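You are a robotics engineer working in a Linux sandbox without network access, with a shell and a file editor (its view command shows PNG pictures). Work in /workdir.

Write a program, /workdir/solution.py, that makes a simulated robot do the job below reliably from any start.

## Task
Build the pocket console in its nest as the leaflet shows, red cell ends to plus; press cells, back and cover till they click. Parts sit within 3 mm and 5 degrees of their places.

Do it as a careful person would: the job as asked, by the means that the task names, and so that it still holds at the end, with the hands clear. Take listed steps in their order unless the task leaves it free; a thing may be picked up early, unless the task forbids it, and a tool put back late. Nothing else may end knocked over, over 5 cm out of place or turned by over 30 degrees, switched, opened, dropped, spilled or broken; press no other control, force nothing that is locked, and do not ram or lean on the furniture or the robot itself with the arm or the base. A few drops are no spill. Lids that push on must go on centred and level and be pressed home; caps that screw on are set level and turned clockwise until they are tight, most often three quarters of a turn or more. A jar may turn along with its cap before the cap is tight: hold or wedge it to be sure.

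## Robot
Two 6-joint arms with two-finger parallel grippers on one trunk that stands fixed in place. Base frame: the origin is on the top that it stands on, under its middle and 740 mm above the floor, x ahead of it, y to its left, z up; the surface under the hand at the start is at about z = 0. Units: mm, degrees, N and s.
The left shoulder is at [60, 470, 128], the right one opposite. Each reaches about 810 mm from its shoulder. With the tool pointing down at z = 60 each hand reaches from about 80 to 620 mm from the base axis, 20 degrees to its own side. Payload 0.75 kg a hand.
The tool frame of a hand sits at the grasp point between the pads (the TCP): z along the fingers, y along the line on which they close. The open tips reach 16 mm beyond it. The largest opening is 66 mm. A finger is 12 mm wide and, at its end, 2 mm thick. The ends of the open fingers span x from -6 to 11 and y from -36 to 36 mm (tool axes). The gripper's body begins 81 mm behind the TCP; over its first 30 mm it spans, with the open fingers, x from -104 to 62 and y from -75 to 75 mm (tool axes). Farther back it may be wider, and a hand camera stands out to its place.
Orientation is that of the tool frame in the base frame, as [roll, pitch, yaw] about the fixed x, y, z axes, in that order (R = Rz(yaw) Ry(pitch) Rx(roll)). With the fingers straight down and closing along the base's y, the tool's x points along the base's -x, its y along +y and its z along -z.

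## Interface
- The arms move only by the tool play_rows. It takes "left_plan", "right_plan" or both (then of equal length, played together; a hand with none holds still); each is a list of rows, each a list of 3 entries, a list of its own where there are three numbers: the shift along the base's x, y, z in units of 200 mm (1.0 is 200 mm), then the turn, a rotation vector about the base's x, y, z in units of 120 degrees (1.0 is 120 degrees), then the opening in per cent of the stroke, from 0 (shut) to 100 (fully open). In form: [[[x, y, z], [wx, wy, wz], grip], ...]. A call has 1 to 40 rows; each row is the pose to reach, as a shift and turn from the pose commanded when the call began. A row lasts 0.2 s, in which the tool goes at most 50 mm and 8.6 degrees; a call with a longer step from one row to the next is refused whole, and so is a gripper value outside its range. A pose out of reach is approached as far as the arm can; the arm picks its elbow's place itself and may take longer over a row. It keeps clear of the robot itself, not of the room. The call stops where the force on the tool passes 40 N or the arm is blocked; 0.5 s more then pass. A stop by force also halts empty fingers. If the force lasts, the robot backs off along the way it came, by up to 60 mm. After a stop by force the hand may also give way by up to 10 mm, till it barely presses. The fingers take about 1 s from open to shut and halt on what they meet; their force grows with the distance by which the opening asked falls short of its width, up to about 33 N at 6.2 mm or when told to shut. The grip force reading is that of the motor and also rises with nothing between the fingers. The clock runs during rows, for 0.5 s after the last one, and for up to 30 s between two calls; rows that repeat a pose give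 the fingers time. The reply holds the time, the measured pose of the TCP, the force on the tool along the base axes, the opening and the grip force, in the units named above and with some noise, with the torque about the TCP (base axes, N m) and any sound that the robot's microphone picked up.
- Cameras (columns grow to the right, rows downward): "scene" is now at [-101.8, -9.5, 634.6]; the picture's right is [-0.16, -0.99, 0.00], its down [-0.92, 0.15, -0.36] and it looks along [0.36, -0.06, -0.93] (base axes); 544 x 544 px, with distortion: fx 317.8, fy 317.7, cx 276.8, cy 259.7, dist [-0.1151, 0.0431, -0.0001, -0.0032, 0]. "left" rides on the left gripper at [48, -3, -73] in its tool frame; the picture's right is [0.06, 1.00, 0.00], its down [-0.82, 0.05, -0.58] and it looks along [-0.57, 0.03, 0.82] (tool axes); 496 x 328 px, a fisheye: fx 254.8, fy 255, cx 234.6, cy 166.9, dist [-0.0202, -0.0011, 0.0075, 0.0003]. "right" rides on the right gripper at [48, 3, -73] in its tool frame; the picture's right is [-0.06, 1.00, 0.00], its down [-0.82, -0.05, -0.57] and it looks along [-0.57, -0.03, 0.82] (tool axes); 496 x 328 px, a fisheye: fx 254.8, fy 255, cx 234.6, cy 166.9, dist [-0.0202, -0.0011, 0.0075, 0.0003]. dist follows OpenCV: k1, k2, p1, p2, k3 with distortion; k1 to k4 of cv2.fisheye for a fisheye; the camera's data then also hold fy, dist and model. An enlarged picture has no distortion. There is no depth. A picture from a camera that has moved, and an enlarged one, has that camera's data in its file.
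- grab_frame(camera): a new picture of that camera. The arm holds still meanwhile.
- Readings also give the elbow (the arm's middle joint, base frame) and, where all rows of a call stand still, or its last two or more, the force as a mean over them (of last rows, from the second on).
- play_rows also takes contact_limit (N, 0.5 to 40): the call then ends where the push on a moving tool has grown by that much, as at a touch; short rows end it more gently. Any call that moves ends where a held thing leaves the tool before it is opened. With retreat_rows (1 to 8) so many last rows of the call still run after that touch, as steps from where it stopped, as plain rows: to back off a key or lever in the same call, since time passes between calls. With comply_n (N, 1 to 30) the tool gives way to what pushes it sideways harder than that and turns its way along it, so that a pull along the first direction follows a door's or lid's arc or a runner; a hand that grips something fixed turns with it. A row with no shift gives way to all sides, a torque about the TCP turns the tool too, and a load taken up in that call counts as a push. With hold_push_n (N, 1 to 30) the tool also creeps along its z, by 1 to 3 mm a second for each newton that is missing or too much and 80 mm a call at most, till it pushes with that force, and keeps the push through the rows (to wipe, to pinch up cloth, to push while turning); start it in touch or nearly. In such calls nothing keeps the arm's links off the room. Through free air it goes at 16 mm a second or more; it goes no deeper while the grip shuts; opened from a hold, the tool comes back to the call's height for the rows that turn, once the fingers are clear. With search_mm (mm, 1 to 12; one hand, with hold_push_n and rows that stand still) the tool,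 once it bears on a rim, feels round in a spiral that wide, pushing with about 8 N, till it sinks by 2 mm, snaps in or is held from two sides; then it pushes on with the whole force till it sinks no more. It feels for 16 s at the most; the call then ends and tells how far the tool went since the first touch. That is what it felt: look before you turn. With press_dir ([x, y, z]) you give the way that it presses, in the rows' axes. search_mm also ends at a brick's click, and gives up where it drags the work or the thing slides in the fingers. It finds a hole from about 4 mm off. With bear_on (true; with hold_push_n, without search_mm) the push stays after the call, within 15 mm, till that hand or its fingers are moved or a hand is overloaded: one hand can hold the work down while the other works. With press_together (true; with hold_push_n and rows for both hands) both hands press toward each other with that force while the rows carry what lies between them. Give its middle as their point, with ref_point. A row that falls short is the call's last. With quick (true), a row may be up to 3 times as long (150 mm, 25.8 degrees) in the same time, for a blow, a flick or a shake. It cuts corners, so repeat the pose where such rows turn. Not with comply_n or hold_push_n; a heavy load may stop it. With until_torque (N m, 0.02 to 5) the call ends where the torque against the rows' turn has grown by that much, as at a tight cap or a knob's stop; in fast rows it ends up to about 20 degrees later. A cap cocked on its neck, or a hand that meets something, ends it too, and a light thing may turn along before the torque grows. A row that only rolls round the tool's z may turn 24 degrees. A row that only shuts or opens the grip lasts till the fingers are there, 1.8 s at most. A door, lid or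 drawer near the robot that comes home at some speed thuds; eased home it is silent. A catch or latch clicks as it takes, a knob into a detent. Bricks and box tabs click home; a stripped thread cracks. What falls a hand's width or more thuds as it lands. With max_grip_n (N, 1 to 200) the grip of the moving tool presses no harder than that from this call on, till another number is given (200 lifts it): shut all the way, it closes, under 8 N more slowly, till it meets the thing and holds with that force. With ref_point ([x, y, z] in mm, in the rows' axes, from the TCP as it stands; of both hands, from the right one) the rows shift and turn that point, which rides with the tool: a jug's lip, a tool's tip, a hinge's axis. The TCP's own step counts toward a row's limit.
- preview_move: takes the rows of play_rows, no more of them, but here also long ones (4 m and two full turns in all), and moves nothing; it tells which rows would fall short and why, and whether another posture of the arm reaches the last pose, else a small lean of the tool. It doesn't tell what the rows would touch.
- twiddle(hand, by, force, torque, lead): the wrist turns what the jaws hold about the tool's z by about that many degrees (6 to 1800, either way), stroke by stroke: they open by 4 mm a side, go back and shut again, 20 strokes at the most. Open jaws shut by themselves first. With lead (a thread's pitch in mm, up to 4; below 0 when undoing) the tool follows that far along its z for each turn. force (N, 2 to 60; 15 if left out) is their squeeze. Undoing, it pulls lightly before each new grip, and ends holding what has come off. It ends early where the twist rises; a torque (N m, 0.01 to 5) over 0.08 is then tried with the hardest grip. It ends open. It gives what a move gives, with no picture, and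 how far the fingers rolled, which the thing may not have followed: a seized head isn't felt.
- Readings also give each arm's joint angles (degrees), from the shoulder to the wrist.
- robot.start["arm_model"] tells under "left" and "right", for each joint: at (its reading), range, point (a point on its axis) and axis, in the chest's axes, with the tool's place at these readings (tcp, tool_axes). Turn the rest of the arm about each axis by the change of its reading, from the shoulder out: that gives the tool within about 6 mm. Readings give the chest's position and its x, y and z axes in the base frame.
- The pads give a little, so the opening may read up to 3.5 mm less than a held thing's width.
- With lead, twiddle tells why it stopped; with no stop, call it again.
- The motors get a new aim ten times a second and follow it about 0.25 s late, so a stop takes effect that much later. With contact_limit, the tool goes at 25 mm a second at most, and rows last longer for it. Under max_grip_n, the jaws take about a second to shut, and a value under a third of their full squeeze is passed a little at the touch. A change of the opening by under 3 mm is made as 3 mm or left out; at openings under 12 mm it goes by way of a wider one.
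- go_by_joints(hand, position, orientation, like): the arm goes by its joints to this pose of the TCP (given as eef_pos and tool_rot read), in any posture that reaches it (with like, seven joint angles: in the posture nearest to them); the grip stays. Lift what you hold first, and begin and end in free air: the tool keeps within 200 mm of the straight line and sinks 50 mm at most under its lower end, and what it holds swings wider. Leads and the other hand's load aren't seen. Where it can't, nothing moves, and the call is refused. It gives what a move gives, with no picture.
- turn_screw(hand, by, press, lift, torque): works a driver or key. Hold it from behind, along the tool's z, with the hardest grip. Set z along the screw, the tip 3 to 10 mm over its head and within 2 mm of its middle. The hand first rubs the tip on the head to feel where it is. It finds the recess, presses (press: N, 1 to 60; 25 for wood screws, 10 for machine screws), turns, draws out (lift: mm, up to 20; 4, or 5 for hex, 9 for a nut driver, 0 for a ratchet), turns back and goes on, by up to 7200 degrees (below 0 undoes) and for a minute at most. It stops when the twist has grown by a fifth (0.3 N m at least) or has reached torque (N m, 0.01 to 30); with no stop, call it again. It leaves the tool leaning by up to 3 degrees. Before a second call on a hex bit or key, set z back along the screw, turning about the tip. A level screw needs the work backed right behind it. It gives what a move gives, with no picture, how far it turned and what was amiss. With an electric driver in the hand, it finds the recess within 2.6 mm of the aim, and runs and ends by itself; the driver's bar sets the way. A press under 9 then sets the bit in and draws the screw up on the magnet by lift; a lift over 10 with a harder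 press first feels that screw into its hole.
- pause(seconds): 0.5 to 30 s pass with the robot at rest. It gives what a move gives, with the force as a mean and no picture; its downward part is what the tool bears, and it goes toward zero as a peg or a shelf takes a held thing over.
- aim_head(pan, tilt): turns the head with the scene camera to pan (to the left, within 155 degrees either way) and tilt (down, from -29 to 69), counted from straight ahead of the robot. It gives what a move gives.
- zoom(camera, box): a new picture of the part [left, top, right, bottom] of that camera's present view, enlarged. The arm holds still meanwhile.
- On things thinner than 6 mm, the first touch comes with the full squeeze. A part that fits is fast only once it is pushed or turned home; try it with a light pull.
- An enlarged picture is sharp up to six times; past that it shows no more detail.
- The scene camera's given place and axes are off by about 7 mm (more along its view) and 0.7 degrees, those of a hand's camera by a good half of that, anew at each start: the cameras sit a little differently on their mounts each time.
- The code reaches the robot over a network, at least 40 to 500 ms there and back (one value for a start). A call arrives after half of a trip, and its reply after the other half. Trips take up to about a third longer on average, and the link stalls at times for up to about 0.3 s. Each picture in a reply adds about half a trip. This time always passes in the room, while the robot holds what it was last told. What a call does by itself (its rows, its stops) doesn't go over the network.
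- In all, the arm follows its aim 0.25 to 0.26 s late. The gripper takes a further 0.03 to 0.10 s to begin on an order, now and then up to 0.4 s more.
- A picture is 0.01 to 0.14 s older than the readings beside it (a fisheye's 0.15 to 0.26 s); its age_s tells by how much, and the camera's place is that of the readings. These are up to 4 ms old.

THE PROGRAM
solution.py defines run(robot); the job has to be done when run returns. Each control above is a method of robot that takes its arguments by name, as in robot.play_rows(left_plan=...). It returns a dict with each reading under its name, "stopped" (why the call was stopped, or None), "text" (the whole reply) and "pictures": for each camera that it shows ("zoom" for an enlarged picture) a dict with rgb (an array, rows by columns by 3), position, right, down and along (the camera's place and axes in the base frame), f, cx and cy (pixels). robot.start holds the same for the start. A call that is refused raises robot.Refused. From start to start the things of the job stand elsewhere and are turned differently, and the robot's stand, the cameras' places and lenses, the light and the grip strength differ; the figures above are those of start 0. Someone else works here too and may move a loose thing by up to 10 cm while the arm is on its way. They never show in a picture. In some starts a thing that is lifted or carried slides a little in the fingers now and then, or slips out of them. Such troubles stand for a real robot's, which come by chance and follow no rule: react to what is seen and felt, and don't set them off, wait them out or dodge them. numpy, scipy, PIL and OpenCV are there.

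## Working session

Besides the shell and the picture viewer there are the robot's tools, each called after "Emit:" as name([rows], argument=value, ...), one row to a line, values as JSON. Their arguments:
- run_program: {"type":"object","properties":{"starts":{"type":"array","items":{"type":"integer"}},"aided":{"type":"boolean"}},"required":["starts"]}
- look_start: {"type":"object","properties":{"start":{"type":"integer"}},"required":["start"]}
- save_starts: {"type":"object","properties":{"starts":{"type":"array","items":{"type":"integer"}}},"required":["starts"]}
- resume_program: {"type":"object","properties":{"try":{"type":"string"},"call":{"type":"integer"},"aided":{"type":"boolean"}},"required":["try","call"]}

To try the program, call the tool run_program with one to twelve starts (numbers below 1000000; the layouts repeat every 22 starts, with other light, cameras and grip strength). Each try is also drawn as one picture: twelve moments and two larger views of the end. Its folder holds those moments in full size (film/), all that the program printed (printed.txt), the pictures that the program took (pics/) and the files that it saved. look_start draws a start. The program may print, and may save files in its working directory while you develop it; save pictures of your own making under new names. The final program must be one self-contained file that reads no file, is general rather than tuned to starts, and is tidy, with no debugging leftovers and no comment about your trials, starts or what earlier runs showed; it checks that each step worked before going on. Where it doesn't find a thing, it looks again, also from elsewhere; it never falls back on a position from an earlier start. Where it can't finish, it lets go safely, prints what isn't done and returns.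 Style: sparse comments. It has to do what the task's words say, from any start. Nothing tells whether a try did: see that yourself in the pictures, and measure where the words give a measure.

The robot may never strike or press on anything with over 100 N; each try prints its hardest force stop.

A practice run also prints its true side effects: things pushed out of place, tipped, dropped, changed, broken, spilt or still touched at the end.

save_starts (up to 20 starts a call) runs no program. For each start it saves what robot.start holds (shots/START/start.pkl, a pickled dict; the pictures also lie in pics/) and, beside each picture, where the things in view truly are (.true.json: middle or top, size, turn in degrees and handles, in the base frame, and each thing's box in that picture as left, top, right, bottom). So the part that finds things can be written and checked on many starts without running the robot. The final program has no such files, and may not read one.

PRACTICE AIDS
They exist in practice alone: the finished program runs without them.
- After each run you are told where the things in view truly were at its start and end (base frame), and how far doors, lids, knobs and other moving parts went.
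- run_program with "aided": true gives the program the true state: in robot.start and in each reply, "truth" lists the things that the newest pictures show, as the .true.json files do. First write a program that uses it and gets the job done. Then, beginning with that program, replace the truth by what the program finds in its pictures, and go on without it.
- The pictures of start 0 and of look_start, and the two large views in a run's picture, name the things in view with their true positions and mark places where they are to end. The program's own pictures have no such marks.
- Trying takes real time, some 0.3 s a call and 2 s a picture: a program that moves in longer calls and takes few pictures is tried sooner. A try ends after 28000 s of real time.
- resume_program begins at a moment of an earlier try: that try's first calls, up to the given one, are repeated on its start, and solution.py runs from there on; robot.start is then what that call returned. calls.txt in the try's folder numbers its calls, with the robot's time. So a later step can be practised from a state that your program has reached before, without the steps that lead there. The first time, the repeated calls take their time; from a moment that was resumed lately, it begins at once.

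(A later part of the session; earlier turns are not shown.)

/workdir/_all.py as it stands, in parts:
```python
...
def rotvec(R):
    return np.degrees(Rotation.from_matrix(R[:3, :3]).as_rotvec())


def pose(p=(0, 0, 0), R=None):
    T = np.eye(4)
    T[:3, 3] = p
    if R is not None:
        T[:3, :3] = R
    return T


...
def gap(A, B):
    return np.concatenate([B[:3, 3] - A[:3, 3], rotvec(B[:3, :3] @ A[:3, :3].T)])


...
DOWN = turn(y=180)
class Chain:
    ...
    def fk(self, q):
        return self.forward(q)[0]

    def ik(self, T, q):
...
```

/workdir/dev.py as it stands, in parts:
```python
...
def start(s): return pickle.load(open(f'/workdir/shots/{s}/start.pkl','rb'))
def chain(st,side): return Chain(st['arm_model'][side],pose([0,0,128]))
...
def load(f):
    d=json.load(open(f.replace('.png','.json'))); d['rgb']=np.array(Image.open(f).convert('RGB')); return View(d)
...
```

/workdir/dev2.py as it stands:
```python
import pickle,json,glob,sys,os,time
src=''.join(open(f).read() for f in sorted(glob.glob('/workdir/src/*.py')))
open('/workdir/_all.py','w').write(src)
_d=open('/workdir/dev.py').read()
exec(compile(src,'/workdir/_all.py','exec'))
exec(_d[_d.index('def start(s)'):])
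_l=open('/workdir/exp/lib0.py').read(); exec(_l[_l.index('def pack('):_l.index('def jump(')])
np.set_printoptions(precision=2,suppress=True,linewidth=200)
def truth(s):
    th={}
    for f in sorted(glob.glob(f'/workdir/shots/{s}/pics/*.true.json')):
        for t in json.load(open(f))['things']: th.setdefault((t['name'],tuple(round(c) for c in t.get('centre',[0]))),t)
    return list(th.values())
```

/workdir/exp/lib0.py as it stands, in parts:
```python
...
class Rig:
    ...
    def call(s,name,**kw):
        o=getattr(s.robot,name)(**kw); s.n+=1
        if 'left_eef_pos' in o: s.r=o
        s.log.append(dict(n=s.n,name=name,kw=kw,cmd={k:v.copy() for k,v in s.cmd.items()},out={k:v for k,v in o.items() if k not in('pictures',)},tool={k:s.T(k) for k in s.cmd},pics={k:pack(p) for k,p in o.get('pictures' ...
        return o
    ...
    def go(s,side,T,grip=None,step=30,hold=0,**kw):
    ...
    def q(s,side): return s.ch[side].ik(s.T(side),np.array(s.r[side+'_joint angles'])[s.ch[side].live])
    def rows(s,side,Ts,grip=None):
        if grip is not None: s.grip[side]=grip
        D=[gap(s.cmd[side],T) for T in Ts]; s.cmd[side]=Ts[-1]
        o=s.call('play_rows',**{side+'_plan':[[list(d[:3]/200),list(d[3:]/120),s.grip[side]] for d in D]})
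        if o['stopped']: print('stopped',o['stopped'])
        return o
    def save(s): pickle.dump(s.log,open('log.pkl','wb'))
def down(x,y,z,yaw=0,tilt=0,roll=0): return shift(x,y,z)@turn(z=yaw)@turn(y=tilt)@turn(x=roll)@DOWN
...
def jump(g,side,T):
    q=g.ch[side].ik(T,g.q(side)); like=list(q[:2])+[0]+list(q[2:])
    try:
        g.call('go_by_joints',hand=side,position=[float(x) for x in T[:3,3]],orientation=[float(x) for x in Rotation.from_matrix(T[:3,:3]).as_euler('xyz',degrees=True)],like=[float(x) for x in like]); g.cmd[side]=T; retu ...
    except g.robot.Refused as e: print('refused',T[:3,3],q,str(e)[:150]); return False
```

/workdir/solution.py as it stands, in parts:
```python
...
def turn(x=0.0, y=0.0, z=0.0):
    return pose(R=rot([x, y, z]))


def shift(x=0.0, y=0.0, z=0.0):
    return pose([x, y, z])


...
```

```bash
cd /workdir; cut -c1-420 runs/013_start17/say.txt
```

```text
0 #2 obs scene face 0.84 444 [-3.94 -1.96 -3.13  0.49  0.12 -0.05]
0 #4 obs scene key tray 0.75 474 [ 1.23 -3.1  -1.78  0.48 -0.16  0.07]
0 #6 obs scene board tray 0.74 388 [-4.29 -3.9   6.74  1.75  1.09 -0.87]
22 #10 obs left board tray 0.9 401 [13.89 10.44 -0.34  3.57 -3.01  1.59]
28 #11 obs left board tray 0.98 322 [ 1.46 -1.39 -0.46  0.46  0.2   0.2 ]
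32 #12 obs left face 0.73 493 [-4.29 -3.46  0.05  0.43  0.4   0.21]
38 #13 obs left face 0.84 352 [ 0.69 -0.84 -0.33  0.35  0.05  0.21]
50 #17 obs right key tray 0.89 332 [-0.96 -6.9  -1.61 -1.11 -0.18 -1.24]
57 #18 obs right key tray 0.8 319 [ 1.65 -0.11 -0.26 -0.22 -0.74 -0.25]
62 #19 obs right face 0.79 510 [-2.07  1.2   0.35  0.19 -0.77 -0.06]
67 #20 obs right face 0.87 376 [-0.05 -0.01  0.54  0.01 -0.06  0.08]
[-0.84 -0.54 -0.07  3.77 -1.98 -4.52 -0.02  0.14  0.25  0.32 -0.16  0.03] [-0.47 -0.07 -0.24  0.58 -0.44 -1.86 -0.02  0.2  -0.02 -0.3  -0.16 -0.02] [-0.02 -2.51  0.93 -0.84 -0.14 -0.36]
face [175.02 -30.68  -0.26  -0.22]
key tray [ 143.91 -265.11   -0.04   -0.32]
board tray [138.1  197.65   0.46  -9.8 ]
(65, -349, 30, 0, 0) [ 86.79 -36.84 159.06  -0.83  58.8   88.28] -25.15 {'stopped': None, 'text': "right hand would fall short: row 1 (row 1: the arm would meet the robot's body; short by 50.0 mm and 2.0 degrees; no clear posture reaches the last pose from here)", 'right hand would fall short': "row 1 (row 1: the arm would meet the robot's body; short by 50.0 mm and 2.0 degrees; no clear posture reaches the last pose
(65, -349, 30, 90, 0) [ 88.55 -36.31 158.81  -0.92  58.04   0.1 ] -25.69 {'stopped': None, 'text': "right hand would fall short: row 1 (row 1: the arm would meet the robot's body; short by 8.0 mm and 2.0 degrees; no clear posture reaches the last pose from here; it does with the tool turned by [-11.0, -11.0, 0.0] degrees about the base axes)", 'right hand would fall short': "row 1 (row 1: the arm would meet the robot
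(65, -349, 30, -90, 0) None -42.0 {'stopped': None, 'text': "right hand would fall short: row 1 (row 1: the arm would meet the robot's body; short by 20.0 mm and 5.0 degrees; no clear posture reaches the last pose from here; it does with the tool turned by [-21.0, 21.0, -1.0] degrees about the base axes)", 'right hand would fall short': "row 1 (row 1: the arm would meet the robot's body; short by 20.0 mm and 5.0 degr
(139, -371, 10, 0, 0) [ 51.11 -30.62 160.56  -1.02  50.91  52.75] -39.33 {'stopped': None, 'text': "right hand would fall short: row 1 (row 1: the arm would meet the robot's body; short by 60.0 mm and 2.0 degrees; no clear posture reaches the last pose from here)", 'right hand would fall short': "row 1 (row 1: the arm would meet the robot's body; short by 60.0 mm and 2.0 degrees; no clear posture reaches the last pos
(139, -371, 10, 90, 30) [ 69.96  -3.89 146.27 -11.84  66.9  -11.62] 4.0 {'stopped': None, 'text': 'every row is in reach', 'every row is in reach': '', 'truth': [{'name': 'screen module', 'centre': [192.0, -219.0, 14.0], 'size': [50.0, 40.0, 7.0], 'yaw': -90.0, 'tilt': 0, 'foot_top_z': [10.0, 17.0]}, {'name': 'small speaker', 'centre': [65.0, -349.0, 11.0], 'size': [18.0, 18.0, 8.0], 'yaw': -17.0, 'tilt': 24, 'foot_t
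(31, -193, 10, 0, 0) [ 95.85  -0.16 133.1   -0.8   48.11  97.37] 4.0 {'stopped': None, 'text': 'every row is in reach', 'every row is in reach': '', 'truth': [{'name': 'screen module', 'centre': [192.0, -219.0, 14.0], 'size': [50.0, 40.0, 7.0], 'yaw': -90.0, 'tilt': 0, 'foot_top_z': [10.0, 17.0]}, {'name': 'small speaker', 'centre': [65.0, -349.0, 11.0], 'size': [18.0, 18.0, 8.0], 'yaw': -17.0, 'tilt': 24, 'foot_top_
(31, -193, 10, 0, -45) [123.28  16.74 124.91 -39.16  72.53 148.24] 4.0 {'stopped': None, 'text': 'every row is in reach', 'every row is in reach': '', 'truth': [{'name': 'screen module', 'centre': [192.0, -219.0, 14.0], 'size': [50.0, 40.0, 7.0], 'yaw': -90.0, 'tilt': 0, 'foot_top_z': [10.0, 17.0]}, {'name': 'small speaker', 'centre': [65.0, -349.0, 11.0], 'size': [18.0, 18.0, 8.0], 'yaw': -17.0, 'tilt': 24, 'foot_to
(43, -121, 10, 90, 0) [ 93.38  11.26 117.29  -0.97  52.01   4.98] -28.93 {'stopped': None, 'text': 'every row is in reach', 'every row is in reach': '', 'truth': [{'name': 'screen module', 'centre': [192.0, -219.0, 14.0], 'size': [50.0, 40.0, 7.0], 'yaw': -90.0, 'tilt': 0, 'foot_top_z': [10.0, 17.0]}, {'name': 'small speaker', 'centre': [65.0, -349.0, 11.0], 'size': [18.0, 18.0, 8.0], 'yaw': -17.0, 'tilt': 24, 'foot_
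(43, -121, 10, 180, 0) [ 93.73  10.71 118.11  -0.35  51.61 -85.05] 4.0 {'stopped': None, 'text': 'right hand would fall short: row 1 (row 1: joint 6 at its end (1 is at the shoulder); short by 84.0 mm and 95.0 degrees; another posture of the arm reaches the last pose)', 'right hand would fall short': 'row 1 (row 1: joint 6 at its end (1 is at the shoulder); short by 84.0 mm and 95.0 degrees; another posture of the ar
(43, -121, 10, -90, 0) None 4.0 {'stopped': None, 'text': 'right hand would fall short: row 1 (row 1: joint 6 at its end (1 is at the shoulder); short by 13.0 mm and 7.0 degrees; no clear posture reaches the last pose from here; it does with the tool turned by [0.0, 15.0, 0.0] degrees about the base axes)', 'right hand would fall short': 'row 1 (row 1: joint 6 at its end (1 is at the shoulder); short by 13.0 mm and 7
(43, -121, 10, 0, -40) [114.11  21.71 112.59 -39.39  70.5  137.17] 4.0 {'stopped': None, 'text': "right hand would fall short: row 1 (row 1: the arm would meet the robot's body; short by 53.0 mm and 9.0 degrees; another posture of the arm reaches the last pose)", 'right hand would fall short': "row 1 (row 1: the arm would meet the robot's body; short by 53.0 mm and 9.0 degrees; another posture of the arm reaches the 
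(65, -349, 10, 180, 0) [ 89.44 -33.21 161.95  -0.33  51.72 -89.36] -25.15 {'stopped': None, 'text': 'right hand would fall short: row 1 (row 1: joint 6 at its end (1 is at the shoulder); short by 177.0 mm and 93.0 degrees; no clear posture reaches the last pose from here)', 'right hand would fall short': 'row 1 (row 1: joint 6 at its end (1 is at the shoulder); short by 177.0 mm and 93.0 degrees; no clear posture rea
(65, -349, 10, 90, -30) None -63.65 {'stopped': None, 'text': "right hand would fall short: row 1 (row 1: the arm would meet the robot's body; short by 85.0 mm and 23.0 degrees; no clear posture reaches the last pose from here)", 'right hand would fall short': "row 1 (row 1: the arm would meet the robot's body; short by 85.0 mm and 23.0 degrees; no clear posture reaches the last pose from here)", 'truth': [{'name': '
(65, -349, 10, -90, 30) None -53.15 {'stopped': None, 'text': "right hand would fall short: row 1 (row 1: the arm would meet the robot's body; short by 84.0 mm and 23.0 degrees; no clear posture reaches the last pose from here)", 'right hand would fall short': "row 1 (row 1: the arm would meet the robot's body; short by 84.0 mm and 23.0 degrees; no clear posture reaches the last pose from here)", 'truth': [{'name': '
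travel [ 0.98 -0.11  5.6   0.51 -0.35 -0.14]
72 #21 obs right face 0.81 411 [-0.11  0.24  0.27  0.08  0.08  0.04]
settle (0, 0, -6) [-0.15  0.2   0.39 -0.07  0.05 -0.14] 9.8
settle (1, 0.5, -6) [ 0.19  0.04  0.09  0.13 -0.05 -0.14] 9.1
settle (0.6, 0.8, -6) [-0.51  0.16 -0.1   0.23 -0.06  0.16] 9.1
settle (0.6, 0.8, 0) [-0.48 -0.65 -0.12 -0.47  0.07  0.17] 9.2
settle (-3, 2, 2) [ 0.1  -0.95 -0.32 -0.47  0.07  0.17] 9.1
travel [-0.1   0.79 -2.11 -0.05  1.14 -0.09]
123 #22 obs right face 0.8 525 [-0.05  0.25  0.24  0.11 -0.16 -0.08]
settle (0, 0, -6) [-0.44 -0.71 -0.53 -0.12  0.07  0.01] 9.5
settle (1, 0.5, -6) [-0.29  0.51  0.76  0.38 -0.05  0.  ] 9.1
settle (0.6, 0.8, -6) [-0.17  1.1   2.36  0.37 -0.15  0.01] 9.3
settle (0.6, 0.8, 0) [-0.04 -0.27 -0.12 -0.22  0.07  0.12] 9.0
settle (-3, 2, 2) [ 0.11 -0.16 -0.21 -0.22  0.08 -0.18] 9.1
travel [-0.21  1.53  2.29 -0.45  0.33  0.08]
172 #23 obs right face 0.78 262 [ 0.04  0.08  0.15 -0.06 -0.35 -0.04]
settle (0, 0, -6) [-0.15  0.51  0.11  0.51 -0.01 -0.05] 9.6
settle (1, 0.5, -6) [ 0.19 -0.1  -0.08  0.54 -0.15 -0.05] 1.6
settle (0.6, 0.8, -6) [-0.14 -0.13  0.11 -0.32 -0.19 -0.15] 3.0
settle (0.6, 0.8, 0) [ 0.06 -0.14 -0.09 -0.32  0.17 -0.04] 5.0
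settle (-3, 2, 2) [ 0.7   0.18  0.22 -0.26 -0.1   0.06] 9.1
```

```bash
cd /workdir; python - <<'E'
import pickle,numpy as np
np.set_printoptions(precision=2,suppress=True,linewidth=220,sign=' ',floatmode='fixed')
L=pickle.load(open('runs/013_start17/log.pkl','rb'))['log']
F=[l for l in L if l['kind']=='follow' and l['arm']=='right']
for l in F[5:42]:
    print(f"{l['t']:4.0f}",'want',l['path'][-1]-l['q0'],'miss',l['q']-l['path'][-1],'bias',l['play'][:,0],'band',l['play'][:,1])
E
```

```text
  72 want [ -5.29  10.45 -15.07  11.68   4.44  -9.00] miss [-0.01 -0.75  0.18 -0.25  0.01  0.20] bias [ 0.27  0.83  0.89 -0.43 -0.18  0.31] band [ 0.13  0.78  0.51  0.10  0.15  0.10]
  75 want [ 0.02  1.13  0.35  0.26 -0.90 -0.18] miss [ 0.00  0.06  0.37 -0.05 -0.46 -0.13] bias [ 0.26  0.32  1.02 -0.63 -0.17  0.46] band [ 0.13  0.93  0.54  0.11  0.15  0.11]
  76 want [-0.00  0.00 -0.47  0.05  0.58  0.13] miss [-0.01  0.04 -0.13  0.14  0.11 -0.01] bias [ 0.26  0.35  1.23 -0.66 -0.49  0.37] band [ 0.13  0.92  0.42  0.11  0.09  0.11]
  78 want [ 0.01  0.00  0.06 -0.14 -0.03  0.01] miss [-0.00  0.00  0.00 -0.10  0.13  0.07] bias [ 0.26  0.35  1.17 -0.59 -0.43  0.37] band [ 0.13  0.92  0.38  0.10  0.07  0.11]
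  79 want [ 0.00  0.00 -0.01  0.10 -0.13 -0.07] miss [ 0.02 -0.03 -0.03  0.06 -0.09  0.05] bias [ 0.26  0.35  1.17 -0.63 -0.38  0.37] band [ 0.13  0.92  0.38  0.08  0.10  0.11]
  81 want [-0.02  0.00  0.08 -0.06  0.03 -0.04] miss [-0.01 -0.01 -0.06  0.06 -0.04  0.02] bias [ 0.26  0.35  1.17 -0.62 -0.41  0.38] band [ 0.13  0.92  0.38  0.07  0.09  0.12]
  82 want [ 0.01  0.00  0.08 -0.06  0.02 -0.02] miss [ 0.00  0.01 -0.09  0.04  0.09  0.14] bias [ 0.26  0.35  1.15 -0.60 -0.42  0.39] band [ 0.13  0.92  0.38  0.08  0.09  0.12]
  84 want [-0.11  0.00  0.08 -0.04 -0.26 -0.23] miss [-0.09  0.00 -0.01 -0.05  0.06 -0.03] bias [ 0.26  0.35  1.12 -0.59 -0.40  0.43] band [ 0.13  0.92  0.39  0.09  0.08  0.13]
  85 want [ 0.09  0.00 -0.00  0.05 -0.05  0.03] miss [ 0.11  0.02 -0.07 -0.04  0.11  0.17] bias [ 0.21  0.35  1.12 -0.60 -0.38  0.42] band [ 0.13  0.92  0.39  0.08  0.09  0.13]
  87 want [-0.11  0.00  0.04  0.05 -0.07 -0.17] miss [ 0.13  0.00 -0.05 -0.03 -0.03  0.08] bias [ 0.26  0.35  1.12 -0.61 -0.35  0.48] band [ 0.09  0.92  0.39  0.09  0.10  0.09]
  88 want [-0.13  0.00  0.04  0.03  0.03 -0.08] miss [ 0.12  0.01 -0.07 -0.05  0.09 -0.02] bias [ 0.30  0.35  1.11 -0.62 -0.36  0.51] band [ 0.11  0.92  0.40  0.09  0.10  0.10]
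  90 want [-0.12  0.00  0.06  0.05 -0.07  0.02] miss [-0.08 -0.05  0.03  0.09 -0.14 -0.07] bias [ 0.33  0.35  1.08 -0.64 -0.33  0.50] band [ 0.12  0.92  0.40  0.10  0.09  0.09]
  91 want [ 0.08  0.00  0.06 -0.09  0.03  0.07] miss [-0.01  0.00 -0.02 -0.03  0.01  0.14] bias [ 0.31  0.35  1.09 -0.61 -0.37  0.48] band [ 0.11  0.92  0.40  0.09  0.08  0.10]
  93 want [ 0.06  0.00  0.02  0.03 -0.06 -0.09] miss [-0.05  0.05  0.16  0.06 -0.05 -0.02] bias [ 0.31  0.35  1.09 -0.62 -0.37  0.52] band [ 0.11  0.92  0.40  0.09  0.07  0.09]
  94 want [ 0.05  0.00 -0.24 -0.06  0.15  0.02] miss [-0.05 -0.07  0.05  0.01 -0.19  0.09] bias [ 0.29  0.35  1.13 -0.60 -0.38  0.51] band [ 0.12  0.92  0.39  0.08  0.07  0.09]
  96 want [ 0.05  0.00  0.08 -0.01  0.04 -0.09] miss [-0.00 -0.01  0.03 -0.03  0.05 -0.25] bias [ 0.28  0.35  1.15 -0.60 -0.44  0.54] band [ 0.13  0.92  0.41  0.08  0.09  0.08]
  97 want [ 0.00  0.00 -0.02  0.03 -0.06  0.25] miss [-0.01  0.08 -0.14 -0.10 -0.07  0.16] bias [ 0.28  0.35  1.16 -0.60 -0.43  0.47] band [ 0.13  0.92  0.40  0.08  0.08  0.06]
  99 want [ 0.01  0.00 -0.00  0.10  0.24 -0.16] miss [-0.02 -0.11  0.17  0.11 -0.27 -0.31] bias [ 0.28  0.35  1.12 -0.63 -0.45  0.51] band [ 0.13  0.92  0.38  0.09  0.08  0.04]
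 100 want [ 0.02  0.00  0.02 -0.11  0.04  0.31] miss [ 0.07  0.04 -0.04 -0.01  0.03 -0.09] bias [ 0.27  0.35  1.12 -0.60 -0.53  0.42] band [ 0.13  0.92  0.38  0.09  0.10  0.04]
 102 want [-0.07  0.00 -1.22  0.02  1.75  0.07] miss [ 0.04  0.06  0.16  0.09 -0.12  0.05] bias [ 0.29  0.35  1.10 -0.61 -0.52  0.40] band [ 0.12  0.92  0.39  0.08  0.10  0.04]
 104 want [-0.04  0.00 -0.26 -0.09  0.25 -0.06] miss [ 0.00 -0.09 -0.16  0.01  0.15  0.03] bias [ 0.30  0.35  1.14 -0.61 -0.54  0.41] band [ 0.13  0.92  0.39  0.08  0.10  0.04]
 105 want [-0.00  0.00  0.32 -0.01 -0.34 -0.03] miss [ 0.01 -0.02 -0.08  0.04 -0.07  0.03] bias [ 0.31  0.35  1.08 -0.60 -0.48  0.42] band [ 0.13  0.92  0.38  0.08  0.09  0.04]
 107 want [-0.01  0.00  0.12 -0.04  0.02 -0.03] miss [-0.04  0.04 -0.05  0.00  0.06 -0.11] bias [ 0.31  0.35  1.05 -0.60 -0.51  0.43] band [ 0.13  0.92  0.39  0.08  0.09  0.05]
 108 want [ 0.04  0.00 -0.02 -0.00  0.02  0.11] miss [ 0.06  0.01 -0.04 -0.10  0.01  0.02] bias [ 0.31  0.35  1.04 -0.60 -0.49  0.40] band [ 0.13  0.92  0.39  0.08  0.08  0.04]
 110 want [-0.06  0.00  0.02  0.10  0.02 -0.02] miss [ 0.05 -0.01  0.04 -0.03  0.14 -0.10] bias [ 0.33  0.35  1.02 -0.60 -0.49  0.40] band [ 0.12  0.92  0.39  0.08  0.08  0.04]
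 111 want [ 0.38  0.00 -0.42  0.04  0.28  0.53] miss [ 0.04 -0.02 -0.08 -0.09  0.04 -0.00] bias [ 0.35  0.35  1.03 -0.62 -0.45  0.37] band [ 0.13  0.92  0.39  0.09  0.08  0.04]
 113 want [-0.04  0.00  0.12  0.09 -0.08  0.01] miss [ 0.03 -0.00 -0.09 -0.00  0.18  0.06] bias [ 0.36  0.35  1.01 -0.64 -0.44  0.37] band [ 0.12  0.92  0.38  0.09  0.07  0.04]
 114 want [-0.03  0.00  0.10  0.00 -0.18 -0.06] miss [ 0.04  0.00  0.16  0.08  0.04  0.05] bias [ 0.37  0.35  0.98 -0.64 -0.38  0.37] band [ 0.13  0.92  0.39  0.09  0.10  0.04]
 116 want [-0.04  0.00 -0.16 -0.08 -0.03 -0.05] miss [ 0.02  0.02 -0.09  0.01  0.05 -0.05] bias [ 0.38  0.35  1.03 -0.64 -0.37  0.39] band [ 0.13  0.92  0.38  0.09  0.10  0.04]
 117 want [-0.02  0.00  0.06 -0.01 -0.01  0.05] miss [ 0.00 -0.02 -0.02  0.01  0.10  0.33] bias [ 0.39  0.35  1.00 -0.64 -0.35  0.37] band [ 0.13  0.92  0.37  0.10  0.10  0.04]
 119 want [-0.00  0.00  0.06 -0.01 -0.14 -0.33] miss [-0.02 -0.03  0.12 -0.03  0.09 -0.18] bias [ 0.39  0.35  0.99 -0.64 -0.35  0.48] band [ 0.13  0.92  0.37  0.10  0.10  0.04]
 123 want [ -3.02  -8.04  13.98   0.01  -6.93 -92.83] miss [-0.48  0.52 -0.41  1.19  0.24 -0.84] bias [ 0.39  0.35  1.02 -0.64 -0.32  0.43] band [ 0.13  0.92  0.36  0.10  0.11  0.04]
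 125 want [ 0.48  0.00  0.79 -1.20 -1.05  0.86] miss [-0.13  0.04  0.15  1.26 -0.12 -0.14] bias [-0.05  0.81  0.64 -0.64 -0.10 -0.35] band [ 0.13  0.95  0.36  0.10  0.11  0.04]
 127 want [ 0.13  0.00 -0.21 -1.26  0.21  0.14] miss [-0.13  0.00  0.17  0.25 -0.16 -0.14] bias [-0.15  0.81  0.75  0.59 -0.19 -0.45] band [ 0.14  0.95  0.36  0.10  0.11  0.04]
 128 want [ 0.13  0.00 -0.17 -0.25  0.17  0.14] miss [ 0.01 -0.07  0.07 -0.17 -0.07  0.27] bias [-0.21  0.81  0.83  0.72 -0.27 -0.52] band [ 0.14  0.95  0.37  0.10  0.12  0.04]
 130 want [-0.01  0.00  0.05  0.17 -0.08 -0.27] miss [ 0.05  0.03 -0.19 -0.09  0.30 -0.22] bias [-0.20  0.81  0.86  0.63 -0.30 -0.39] band [ 0.14  0.95  0.38  0.10  0.13  0.04]
 131 want [-0.05  0.00  0.14  0.09 -0.24  0.22] miss [ 0.01 -0.05  0.03  0.08 -0.15 -0.03] bias [-0.20  0.81  0.79  0.59 -0.19 -0.48] band [ 0.14  0.95  0.40  0.11  0.16  0.04]
```

```bash
cd /workdir; cat > t6.py <<'E'
from dev2 import *
for run in ('008_start0','008_start6','010_start7','011_start17'):
    L=pickle.load(open(f'runs/{run}/log.pkl','rb')); st=start(int(run.split('start')[1]))
    for side in('left','right'):
        ch=chain(st,side); D=[];G=[];Q=[]
        for l in L:
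            o=l['out']
            if side+'_eef_pos' not in o: continue
            T=pose(o[side+'_eef_pos'],Rotation.from_euler('xyz',o[side+'_tool_rot'],degrees=True).as_matrix()); qr=np.array(o[side+'_joint angles'])[ch.live]
            D.append(ch.ik(T,qr)-qr); G.append(gap(ch.fk(qr),T)); Q.append(np.r_[qr,o[side+'_eef_pos'],rotvec(T[:3,:3]@DOWN[:3,:3].T)])
        D,G,Q=map(np.array,(D,G,Q)); print(run,side,len(D),'dq',D.mean(0),D.std(0),'gap',G.mean(0),G.std(0))
        if run=='008_start0' and side=='left': print(Q[20:32])
print(st['arm_model']['right'])
E
python t6.py
```

```text
008_start0 left 104 dq [ 0.01 -0.01 -0.01  0.   -0.    0.01] [0.04 0.04 0.04 0.04 0.05 0.06] gap [-0.03 -0.08  0.08 -0.02 -0.01 -0.  ] [0.2  0.21 0.21 0.06 0.04 0.05]
[[ 66.    -9.5  122.1    0.    66.5   66.3  178.   205.3  119.1   -0.9   -0.5    0.3 ]
 [ 66.3   -9.5  121.5   -0.2   66.7   66.5  178.   202.6  122.    -1.2   -0.8    0.09]
 [ 65.4   -9.6  121.5   -0.1   66.    65.4  182.9  202.8  121.7   -1.8   -1.    -0.02]
 [ 65.8   -9.6  121.6   -0.4   66.4   65.6  180.7  203.8  121.4   -1.2   -1.    -0.31]
 [ 66.    -9.1  121.2   -0.2   66.8   66.   180.1  202.4  121.2   -0.9   -0.7   -0.01]
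 [ 66.    -9.1  121.6    0.    66.5   66.6  178.7  202.9  119.2   -1.    -0.41   0.7 ]
 [ 66.3   -9.1  121.6    0.1   66.9   66.2  176.3  203.9  119.2   -0.6   -0.2   -0.1 ]
 [ 66.3   -9.1  121.7   -0.3   67.1   66.4  177.3  205.3  119.    -0.3   -0.5    0.1 ]
 [ 66.5   -9.4  121.8    0.4   66.9   65.7  174.   204.1  119.8   -0.8    0.    -0.7 ]
 [ 66.4   -9.4  121.5    0.1   66.9   65.8  176.4  202.7  121.5   -1.    -0.39  -0.6 ]
 [ 66.4   -9.   121.8   -0.2   67.    66.4  176.4  205.2  118.    -0.2   -0.4   -0.1 ]
 [ 66.5   -7.7  121.5   -0.7   66.    66.   179.3  201.3  112.6    0.09  -0.8   -0.8 ]]
008_start0 right 104 dq [ 0.  0. -0. -0.  0.  0.] [0.03 0.04 0.06 0.04 0.05 0.05] gap [-0.03  0.01 -0.03 -0.    0.    0.  ] [0.26 0.23 0.35 0.06 0.04 0.06]
008_start6 left 104 dq [-0.    0.01 -0.01  0.02  0.   -0.  ] [0.04 0.04 0.04 0.04 0.04 0.05] gap [-0.03 -0.04 -0.02 -0.    0.02  0.  ] [0.22 0.21 0.23 0.05 0.04 0.06]
008_start6 right 104 dq [ 0.    0.01 -0.02  0.    0.01 -0.  ] [0.03 0.04 0.06 0.04 0.05 0.04] gap [-0.02  0.05 -0.03 -0.01  0.    0.01] [0.25 0.23 0.29 0.06 0.04 0.05]
010_start7 left 30 dq [ 0.01  0.   -0.03  0.   -0.    0.  ] [0.04 0.06 0.09 0.03 0.05 0.05] gap [ 0.02 -0.09  0.06 -0.02 -0.01 -0.  ] [0.18 0.17 0.25 0.04 0.05 0.05]
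010_start7 right 30 dq [ 0.02  0.02 -0.03 -0.    0.03  0.01] [0.06 0.04 0.04 0.04 0.06 0.06] gap [ 0.04  0.08  0.07 -0.01  0.01  0.01] [0.24 0.28 0.22 0.05 0.04 0.05]
011_start17 left 25 dq [ 0.01  0.02 -0.02  0.01 -0.    0.01] [0.04 0.03 0.05 0.1  0.05 0.11] gap [-0.04 -0.09 -0.02 -0.    0.    0.01] [0.35 0.18 0.25 0.04 0.05 0.05]
011_start17 right 25 dq [ 0.01 -0.01 -0.   -0.01 -0.    0.01] [0.05 0.05 0.04 0.05 0.05 0.04] gap [-0.    0.03  0.08  0.01 -0.01  0.  ] [0.23 0.17 0.22 0.06 0.06 0.06]
{'at': [36.25, -10.6, 0.0, 82.72, -0.05, 108.37, 36.15], 'range': [[-175.0, 175.0], [-104.0, 70.0], [0.0, 0.0], [2.0, 178.0], [-175.0, 175.0], [-105.0, 126.0], [-175.0, 175.0]], 'point': [[60.0, -470.0, -48.0], [60.0, -470.0, 0.0], [60.0, -470.0, 0.0], [62.7, -468.0, 305.9], [216.2, -355.5, 367.3], [293.0, -299.2, 397.9], [292.3, -299.8, 293.2]], 'axis': [[0.0, 0.0, 1.0], [-0.5913, 0.8065, 0.0], [0.0, 0.0, 0.0], [-0.5913, 0.8065, 0.0], [0.7675, 0.5628, 0.3069], [-0.5911, 0.8066, -0.0008], [-0.0065, -0.0058, -1.0]], 'slides': [False, False, False, False, False, False, False], 'tcp': [291.8, -300.3, 198.2], 'tool_axes': [[-1.0, -0.0006, 0.0057], [-0.0006, 1.0, -0.0058], [-0.0057, -0.0058, -1.0]]}
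```

```bash
cd /workdir; cat exp/e3.py exp/e4.py | head -70; cat > t6.py <<'E'
from dev2 import *
np.set_printoptions(precision=2,suppress=True,linewidth=220,sign=' ',floatmode='fixed')
L=pickle.load(open('runs/013_start17/log.pkl','rb'))['log']; ch=chain(start(17),'right')
R=[l for l in L if l['kind']=='read' and l['arm']=='right' and l['cmd'] is not None]
for l in R[:6]+R[20:34]: print(round(l['t'],1),l['q'],l['q']-ch.ik(l['cmd'],l['q']),l['w'])
E
python t6.py
```

```text
def run(robot):
    g=Rig(robot); rng=np.random.default_rng(0)
    g.go('left',down(180,200,200))
    g.go('right',down(190,-30,150))
    T0=dict(right=down(190,-30,105),left=down(180,200,110))
    q0={}
    for s in T0: g.go(s,T0[s]); q0[s]=g.ch[s].ik(T0[s],g.q(s))
    db=np.array([.45,1.4,.9,.5,.5,.5])
    for i in range(100):
        n=rng.integers(1,6); kw={}; Qs={}
        for s in T0:
            u=q0[s]+db*rng.uniform(-1.5,1.5,6); end=(g.q(s)*.5+q0[s]*.5)+db*rng.uniform(-.2,.2,6) if i%3 else u
            Q=[u]*n+[end]; Ts=[g.ch[s].fk(x) for x in Q]; D=[gap(g.cmd[s],T) for T in Ts]; g.cmd[s]=Ts[-1]
            kw[s+'_plan']=[[list(d[:3]/200),list(d[3:]/120),100] for d in D]; Qs[s]=Q
        g.call('play_rows',**kw); g.log[-1]['Q']=Qs
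        if i>=55: g.call('zoom',camera='right',box=[150,0,330,180])
    g.save()
def run(robot):
    g=Rig(robot)
    g.go('left',down(180,200,200))
    g.go('right',down(190,-30,150))
    T0=down(190,-30,105); s='right'
    g.go(s,T0)
    def tag(t): g.log[-1]['tag']=t
    for i in range(14): g.rows(s,[T0]); tag('zero1')
    for i in range(8): g.rows(s,[T0]*5); tag('zero5')
    for i in range(25): g.rows(s,[shift(x=.2*(i+1))@T0]); tag('x.2')
    T1=g.cmd[s]
    for i in range(8): g.rows(s,[shift(x=-3)@T1,T1]); tag('back')
    for i in range(8): g.rows(s,[shift(x=-3)@T1,T1,T1,T1,T1]); tag('back4')
    for i in range(8): g.rows(s,[shift(x=-3)@T1,shift(x=-2)@T1,shift(x=-1)@T1,shift(x=-.5)@T1,shift(x=-.2)@T1,T1]); tag('ramp')
    for i in range(8): g.rows(s,[T1@turn(z=10*(i%2))]*3); tag('roll')
    for i in range(6):
        o=g.call('go_by_joints',hand=s,position=[195+3*(i%2),-30,105],orientation=[180,0,180]); g.cmd[s]=down(195+3*(i%2),-30,105); tag('joints')
    print(o['text'][-300:])
    g.save()
13.5 [ 43.51 -29.97 125.92  -0.31  83.71  43.30] [-0.04 -0.66  0.16 -0.07  0.42 -0.23] 65.9
43.4 [ 43.49 -30.05 126.07  -0.31  83.50  43.27] [-0.06 -0.74  0.31 -0.06  0.21 -0.25] 65.9
45.7 [ 43.49 -30.05 126.07  -0.31  83.50  43.27] [-0.06 -0.74  0.31 -0.06  0.21 -0.25] 24.6
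47.6 [ 43.51 -30.03 126.04  -0.31  83.52  43.29] [-0.04 -0.73  0.28 -0.06  0.23 -0.23] 65.9
50.1 [ 75.49 -24.47 132.65  -0.72  72.26  75.86] [ 0.61 -0.01  0.12 -0.43  0.43  0.73] 65.9
57.4 [ 33.86 -30.78 147.62  22.92  63.03 -90.67] [-0.66 -0.23 -0.14  0.31  1.24 -0.51] 65.9
91.4 [78.54 32.96 75.52 -0.86 72.39 80.36] [ 0.30  0.33  1.11 -0.64 -0.38  0.62] 65.9
92.9 [78.55 33.01 75.69 -0.77 72.28 80.25] [ 0.26  0.38  1.28 -0.56 -0.43  0.50] 65.9
94.4 [78.56 32.94 75.50 -0.82 72.24 80.36] [ 0.24  0.26  1.22 -0.60 -0.59  0.61] 65.9
95.9 [78.60 32.93 75.61 -0.86 72.32 80.02] [ 0.27  0.32  1.22 -0.63 -0.41  0.29] 65.9
97.4 [78.59 33.01 75.44 -0.92 72.20 80.43] [ 0.27  0.41  1.05 -0.70 -0.51  0.63] 65.9
98.9 [78.58 32.90 75.62 -0.72 72.16 79.96] [ 0.26  0.22  1.32 -0.53 -0.73  0.20] 65.9
100.5 [78.67 32.94 75.60 -0.84 72.23 80.19] [ 0.34  0.36  1.11 -0.61 -0.51  0.33] 65.9
102.2 [78.65 33.00 74.53 -0.73 73.86 80.31] [ 0.34  0.39  1.30 -0.51 -0.66  0.45] 65.9
103.7 [78.61 32.91 74.11 -0.82 74.26 80.29] [ 0.31  0.24  1.02 -0.60 -0.41  0.44] 65.9
105.2 [78.61 32.88 74.35 -0.78 73.85 80.29] [ 0.31  0.31  1.03 -0.56 -0.57  0.45] 65.9
106.7 [78.56 32.92 74.42 -0.82 73.93 80.15] [ 0.26  0.37  1.04 -0.60 -0.47  0.32] 65.9
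108.2 [78.66 32.94 74.36 -0.92 73.96 80.29] [ 0.37  0.34  1.03 -0.70 -0.50  0.42] 65.9
109.7 [78.65 32.93 74.41 -0.86 74.13 80.16] [ 0.38  0.32  1.09 -0.64 -0.36  0.30] 65.9
111.2 [79.07 32.91 73.91 -0.91 74.45 80.69] [ 0.39  0.31  0.99 -0.70 -0.43  0.37] 65.9
```

```bash
cd /workdir; cat > t6.py <<'E'
from dev2 import *
np.set_printoptions(precision=2,suppress=True,linewidth=220,sign=' ',floatmode='fixed')
L=pickle.load(open('runs/009_start0/log.pkl','rb')); ch=chain(start(0),'right')
last=None
for l in L:
    if 'tag' not in l: continue
    o=l['out']; qr=np.array(o['right_joint angles'])[ch.live]; c=ch.ik(l['cmd']['right'],qr); q=ch.ik(l['tool']['right'],qr)
    if l['tag'] in('zero5','roll') or (l['tag']=='x.2' and l['n']%2): continue
    print(l['tag'].ljust(6),(q+qr)/2-c, gap(l['cmd']['right'],l['tool']['right'])[:3])
E
python t6.py
```

```text
zero1  [ 0.47 -0.74  0.38 -0.47  0.18  0.37] [-2.70 -1.60  3.70]
zero1  [ 0.48 -0.67  0.44 -0.49  0.20  0.38] [-2.80 -1.80  3.30]
zero1  [ 0.49 -0.68  0.47 -0.49  0.18  0.38] [-2.90 -1.90  3.10]
zero1  [ 0.46 -0.67  0.49 -0.44  0.16  0.35] [-2.90 -2.00  2.70]
zero1  [ 0.48 -0.65  0.58 -0.45  0.16  0.32] [-3.10 -2.30  2.20]
zero1  [ 0.48 -0.66  0.61 -0.45  0.13  0.31] [-3.10 -2.40  1.90]
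zero1  [ 0.48 -0.65  0.59 -0.45  0.09  0.32] [-3.10 -2.30  1.90]
zero1  [ 0.49 -0.57  0.62 -0.47  0.13  0.33] [-3.20 -2.40  1.70]
zero1  [ 0.49 -0.57  0.65 -0.52  0.11  0.33] [-3.20 -2.50  1.50]
zero1  [ 0.47 -0.56  0.67 -0.52  0.07  0.32] [-3.00 -2.50  1.00]
zero1  [ 0.48 -0.56  0.70 -0.52  0.04  0.32] [-3.10 -2.60  0.80]
zero1  [ 0.48 -0.53  0.66 -0.53  0.09  0.33] [-3.10 -2.60  0.60]
zero1  [ 0.48 -0.53  0.68 -0.53  0.08  0.33] [-3.10 -2.70  0.50]
zero1  [ 0.49 -0.47  0.73 -0.53  0.07  0.34] [-3.20 -2.60  0.30]
x.2    [ 0.59 -0.35  0.79 -0.56 -0.02  0.40] [-3.70 -2.80 -1.40]
x.2    [ 0.54 -0.31  0.82 -0.56 -0.04  0.50] [-3.40 -2.90 -1.60]
x.2    [ 0.52 -0.31  0.83 -0.56 -0.04  0.48] [-3.40 -2.80 -1.60]
x.2    [ 0.47 -0.32  0.79 -0.56 -0.05  0.42] [-3.00 -2.90 -1.60]
x.2    [ 0.48 -0.30  0.83 -0.55 -0.11  0.43] [-2.90 -2.80 -1.50]
x.2    [ 0.52 -0.31  0.80 -0.55 -0.11  0.47] [-3.10 -2.70 -1.50]
x.2    [ 0.48 -0.29  0.78 -0.56 -0.07  0.44] [-2.80 -2.80 -1.70]
x.2    [ 0.52 -0.32  0.82 -0.55 -0.13  0.47] [-3.10 -2.60 -1.60]
x.2    [ 0.48 -0.26  0.75 -0.55 -0.12  0.43] [-2.80 -2.40 -1.60]
x.2    [ 0.43 -0.25  0.70 -0.55 -0.12  0.39] [-2.50 -2.30 -1.70]
x.2    [ 0.46 -0.27  0.72 -0.55 -0.13  0.36] [-2.50 -2.40 -1.60]
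x.2    [ 0.45 -0.23  0.74 -0.55 -0.08  0.40] [-2.80 -2.30 -1.60]
x.2    [ 0.48 -0.23  0.68 -0.55 -0.08  0.43] [-2.80 -2.10 -1.60]
back   [ 0.48 -0.23  0.69 -0.55 -0.08  0.44] [-2.90 -2.10 -1.60]
back   [ 0.49 -0.22  0.71 -0.55 -0.16  0.44] [-3.00 -2.10 -1.90]
back   [ 0.49 -0.23  0.81 -0.55 -0.20  0.44] [-3.00 -2.30 -2.30]
back   [ 0.49 -0.20  0.78 -0.56 -0.16  0.45] [-3.00 -2.40 -2.50]
back   [ 0.55 -0.20  0.77 -0.56 -0.16  0.45] [-3.10 -2.30 -2.50]
back   [ 0.55 -0.14  0.78 -0.56 -0.16  0.45] [-3.10 -2.30 -2.60]
back   [ 0.55 -0.15  0.78 -0.56 -0.16  0.46] [-3.20 -2.30 -2.50]
back   [ 0.48 -0.15  0.78 -0.56 -0.16  0.44] [-2.80 -2.40 -2.60]
back4  [ 0.47 -0.14  0.78 -0.56 -0.17  0.43] [-2.70 -2.40 -2.70]
back4  [ 0.48 -0.14  0.79 -0.56 -0.18  0.44] [-2.80 -2.40 -2.80]
back4  [ 0.46 -0.16  0.84 -0.56 -0.21  0.37] [-2.60 -2.70 -3.00]
back4  [ 0.47 -0.15  0.84 -0.56 -0.22  0.38] [-2.80 -2.60 -3.10]
back4  [ 0.49 -0.15  0.78 -0.56 -0.16  0.45] [-3.00 -2.50 -3.00]
back4  [ 0.47 -0.08  0.72 -0.56 -0.12  0.38] [-2.60 -2.30 -2.80]
back4  [ 0.46 -0.07  0.67 -0.56 -0.12  0.37] [-2.50 -2.30 -2.80]
back4  [ 0.47 -0.07  0.68 -0.56 -0.14  0.43] [-2.60 -2.30 -3.00]
ramp   [ 0.49 -0.05  0.73 -0.58 -0.11  0.45] [-2.90 -2.40 -3.30]
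ramp   [ 0.55 -0.03  0.71 -0.53 -0.09  0.50] [-3.40 -2.20 -3.40]
ramp   [ 0.49 -0.02  0.70 -0.53 -0.10  0.43] [-3.10 -2.20 -3.50]
ramp   [ 0.54 -0.03  0.73 -0.53 -0.12  0.44] [-3.20 -2.30 -3.70]
ramp   [ 0.48 -0.03  0.74 -0.53 -0.13  0.42] [-3.00 -2.40 -3.80]
ramp   [ 0.56 -0.02  0.72 -0.53 -0.12  0.51] [-3.50 -2.10 -3.70]
ramp   [ 0.48  0.04  0.71 -0.53 -0.11  0.43] [-3.00 -2.20 -3.70]
ramp   [ 0.55  0.03  0.81 -0.54 -0.16  0.50] [-3.40 -2.60 -4.10]
joints [ 0.07  0.08  0.95  0.05 -0.20 -9.76] [-1.90 -3.70 -5.70]
joints [-0.25  0.18  0.80  0.05 -0.16 -0.18] [ 0.90 -3.90 -5.60]
joints [ 0.09 -0.00  1.08  0.07 -0.31  0.16] [-2.00 -3.70 -5.50]
joints [-0.25  0.29  0.68  0.05 -0.15 -0.18] [ 1.00 -3.40 -5.80]
joints [ 0.10  0.10  0.97  0.07 -0.31  0.17] [-2.00 -3.20 -5.80]
joints [-0.24  0.34  0.62  0.07 -0.19 -0.18] [ 0.90 -3.00 -5.70]
```

```bash
cd /workdir; head -c 1500 runs/013_start17/calls.txt; sed -n 100,101p runs/013_start17/calls.txt | cut -c1-900; cat > exp/e8.py <<'E'
def run(robot):
    g=Rig(robot); s='right'
    g.go('left',down(180,250,200))
    g.go('right',down(190,-30,150))
    T0=down(190,-30,105); jump(g,s,T0)
    def tag(t): g.log[-1]['tag']=t
    g.call('pause',seconds=15)
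    for i in range(16): g.rows(s,[turn(z=0)@g.cmd[s]@turn(z=-.04)]); tag('yaw.04')
    for i in range(10): g.rows(s,[g.cmd[s]@turn(z=-.17)]); tag('yaw.17')
    for i in range(16): g.rows(s,[shift(x=.07)@g.cmd[s]]); tag('x.07')
    ch=g.ch[s]
    for j,band in ((2,.42),(4,.14),(5,.13),(0,.17),(1,.95)):
        jump(g,s,T0); g.call('pause',seconds=8); tag('pause'); q0=ch.ik(T0,g.q(s)); e=np.eye(6)[j]
        for i in range(8):
            sg=1-2*(i%2); end=q0+e*.3*(sg>0)
            g.rows(s,[ch.fk(end+e*sg*band)]*3+[ch.fk(end)]); tag(f'j{j}')
    g.save()
E
cat src/[a-c]_*.py exp/lib0.py exp/e8.py > solution.py
```

```text
1 1.2 s aim_head
2 1.4 s grab_frame
3 1.8 s grab_frame
4 2.3 s zoom
5 3.5 s grab_frame
6 3.9 s zoom
7 4.8 s grab_frame
8 5.5 s zoom
9 10.6 s play_rows
10 13.5 s play_rows
11 14.6 s play_rows
12 14.9 s zoom
13 15.2 s zoom
14 17.0 s play_rows
15 17.2 s zoom
16 19.0 s play_rows
17 21.7 s play_rows
18 21.9 s grab_frame
19 27.6 s play_rows
20 27.8 s grab_frame
21 32.4 s play_rows
22 32.6 s grab_frame
23 37.8 s play_rows
24 38.0 s grab_frame
25 42.3 s play_rows
26 43.4 s play_rows
27 43.6 s zoom
28 43.9 s zoom
29 45.7 s play_rows
30 45.9 s zoom
31 47.6 s play_rows
32 50.1 s play_rows
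33 50.3 s grab_frame
34 57.4 s play_rows
35 57.6 s grab_frame
36 61.9 s play_rows
37 62.1 s grab_frame
38 67.3 s play_rows
39 67.5 s grab_frame
40 67.8 s preview_move
41 68.0 s preview_move
42 68.2 s preview_move
43 68.4 s preview_move
44 68.6 s preview_move
45 68.8 s preview_move
46 69.0 s preview_move
47 69.2 s preview_move
48 69.4 s preview_move
49 69.6 s preview_move
50 69.8 s preview_move
51 70.0 s preview_move
52 70.2 s preview_move
53 70.4 s preview_move
54 72.5 s play_rows
55 72.7 s grab_frame
56 74.8 s play_rows
57 76.3 s play_rows
58 77.8 s play_rows
59 79.3 s play_rows
60 80.8 s play_rows
61 82.3 s play_rows
62 83.8 s play_rows
63 85.3 s play_rows
64 86.8 s play_rows
65 88.3 s play_rows
66 89.8 s play_rows
67 91.4 s play_rows
68 92.9 s play_rows
69 94.4 s play_rows
70 95.9 s play_rows
71 97.4 s play_rows
72 98.9 s play_rows
73 100.5 s play_rows
74 102.2 s play_rows
75 103.7 s play_rows
76 10100 143.4 s play_rows
101 144.9 s play_rows
```

Emit:
run_program(starts=[17], aided=true)

```text
start 17: the program ran to its end; ended at 170 s after 96 calls; force stops 0; side effects: none; picture: runs/014_start17/film.png
truly, at the start (base frame, mm): screen module middle [192.0, -219.0, 14.0], turned -90.0 degrees; small speaker middle [65.0, -349.0, 11.0], turned -17.0 degrees; cross keycap middle [69.0, -187.0, 10.0], turned 8.0 degrees; round orange keycap middle [188.0, -159.0, 6.0], turned -12.0 degrees; round teal keycap middle [112.0, -186.0, 10.0], turned -180.0 degrees; shoulder keycap middle [90.0, -231.0, 15.0], turned -90.0 degrees; shoulder keycap middle [90.0, -295.0, 15.0], turned -90.0 degrees; round contact pad middle [194.0, -325.0, 13.0], turned -90.0 degrees; oval contact pad middle [138.0, -323.0, 13.0], turned -90.0 degrees;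 console main board middle [134.0, 199.0, 20.0], turned -100.0 degrees; small cell middle [69.0, 163.0, 14.0], turned -100.0 degrees; small cell middle [38.0, 168.0, 14.0], turned -100.0 degrees; console back middle [207.0, 186.0, 12.0], turned -100.0 degrees; battery cover middle [69.0, 256.0, 15.0], turned -100.0 degrees; pocket console leaflet middle [429.0, -36.0, 133.0], turned -93.0 degrees; console face middle [170.0, -30.0, 29.0], turned -90.0 degrees
truly, at the end (base frame, mm): screen module middle [192.0, -219.0, 14.0], turned -90.0 degrees; small speaker middle [65.0, -349.0, 11.0], turned -17.0 degrees; cross keycap middle [69.0, -187.0, 10.0], turned 8.0 degrees; round orange keycap middle [188.0, -159.0, 6.0], turned -12.0 degrees; round teal keycap middle [112.0, -186.0, 10.0], turned -180.0 degrees; shoulder keycap middle [90.0, -231.0, 15.0], turned -90.0 degrees; shoulder keycap middle [90.0, -295.0, 15.0], turned -90.0 degrees; round contact pad middle [194.0, -325.0, 13.0], turned -90.0 degrees; oval contact pad middle [138.0, -323.0, 13.0], turned -90.0 degrees; console main board middle [134.0, 199.0, 20.0], turned -100.0 degrees; small cell middle [69.0, 163.0, 14.0], turned -100.0 degrees; small cell middle [38.0, 168.0, 14.0], turned -100.0 degrees; console back middle [207.0, 186.0, 12.0], turned -100.0 degrees; battery cover middle [69.0, 256.0, 15.0], turned -100.0 degrees; console face middle [170.0, -30.0, 29.0], turned -90.0 degrees; assembly nest middle [170.0, -30.0, 13.0], turned -90.0 degrees
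```

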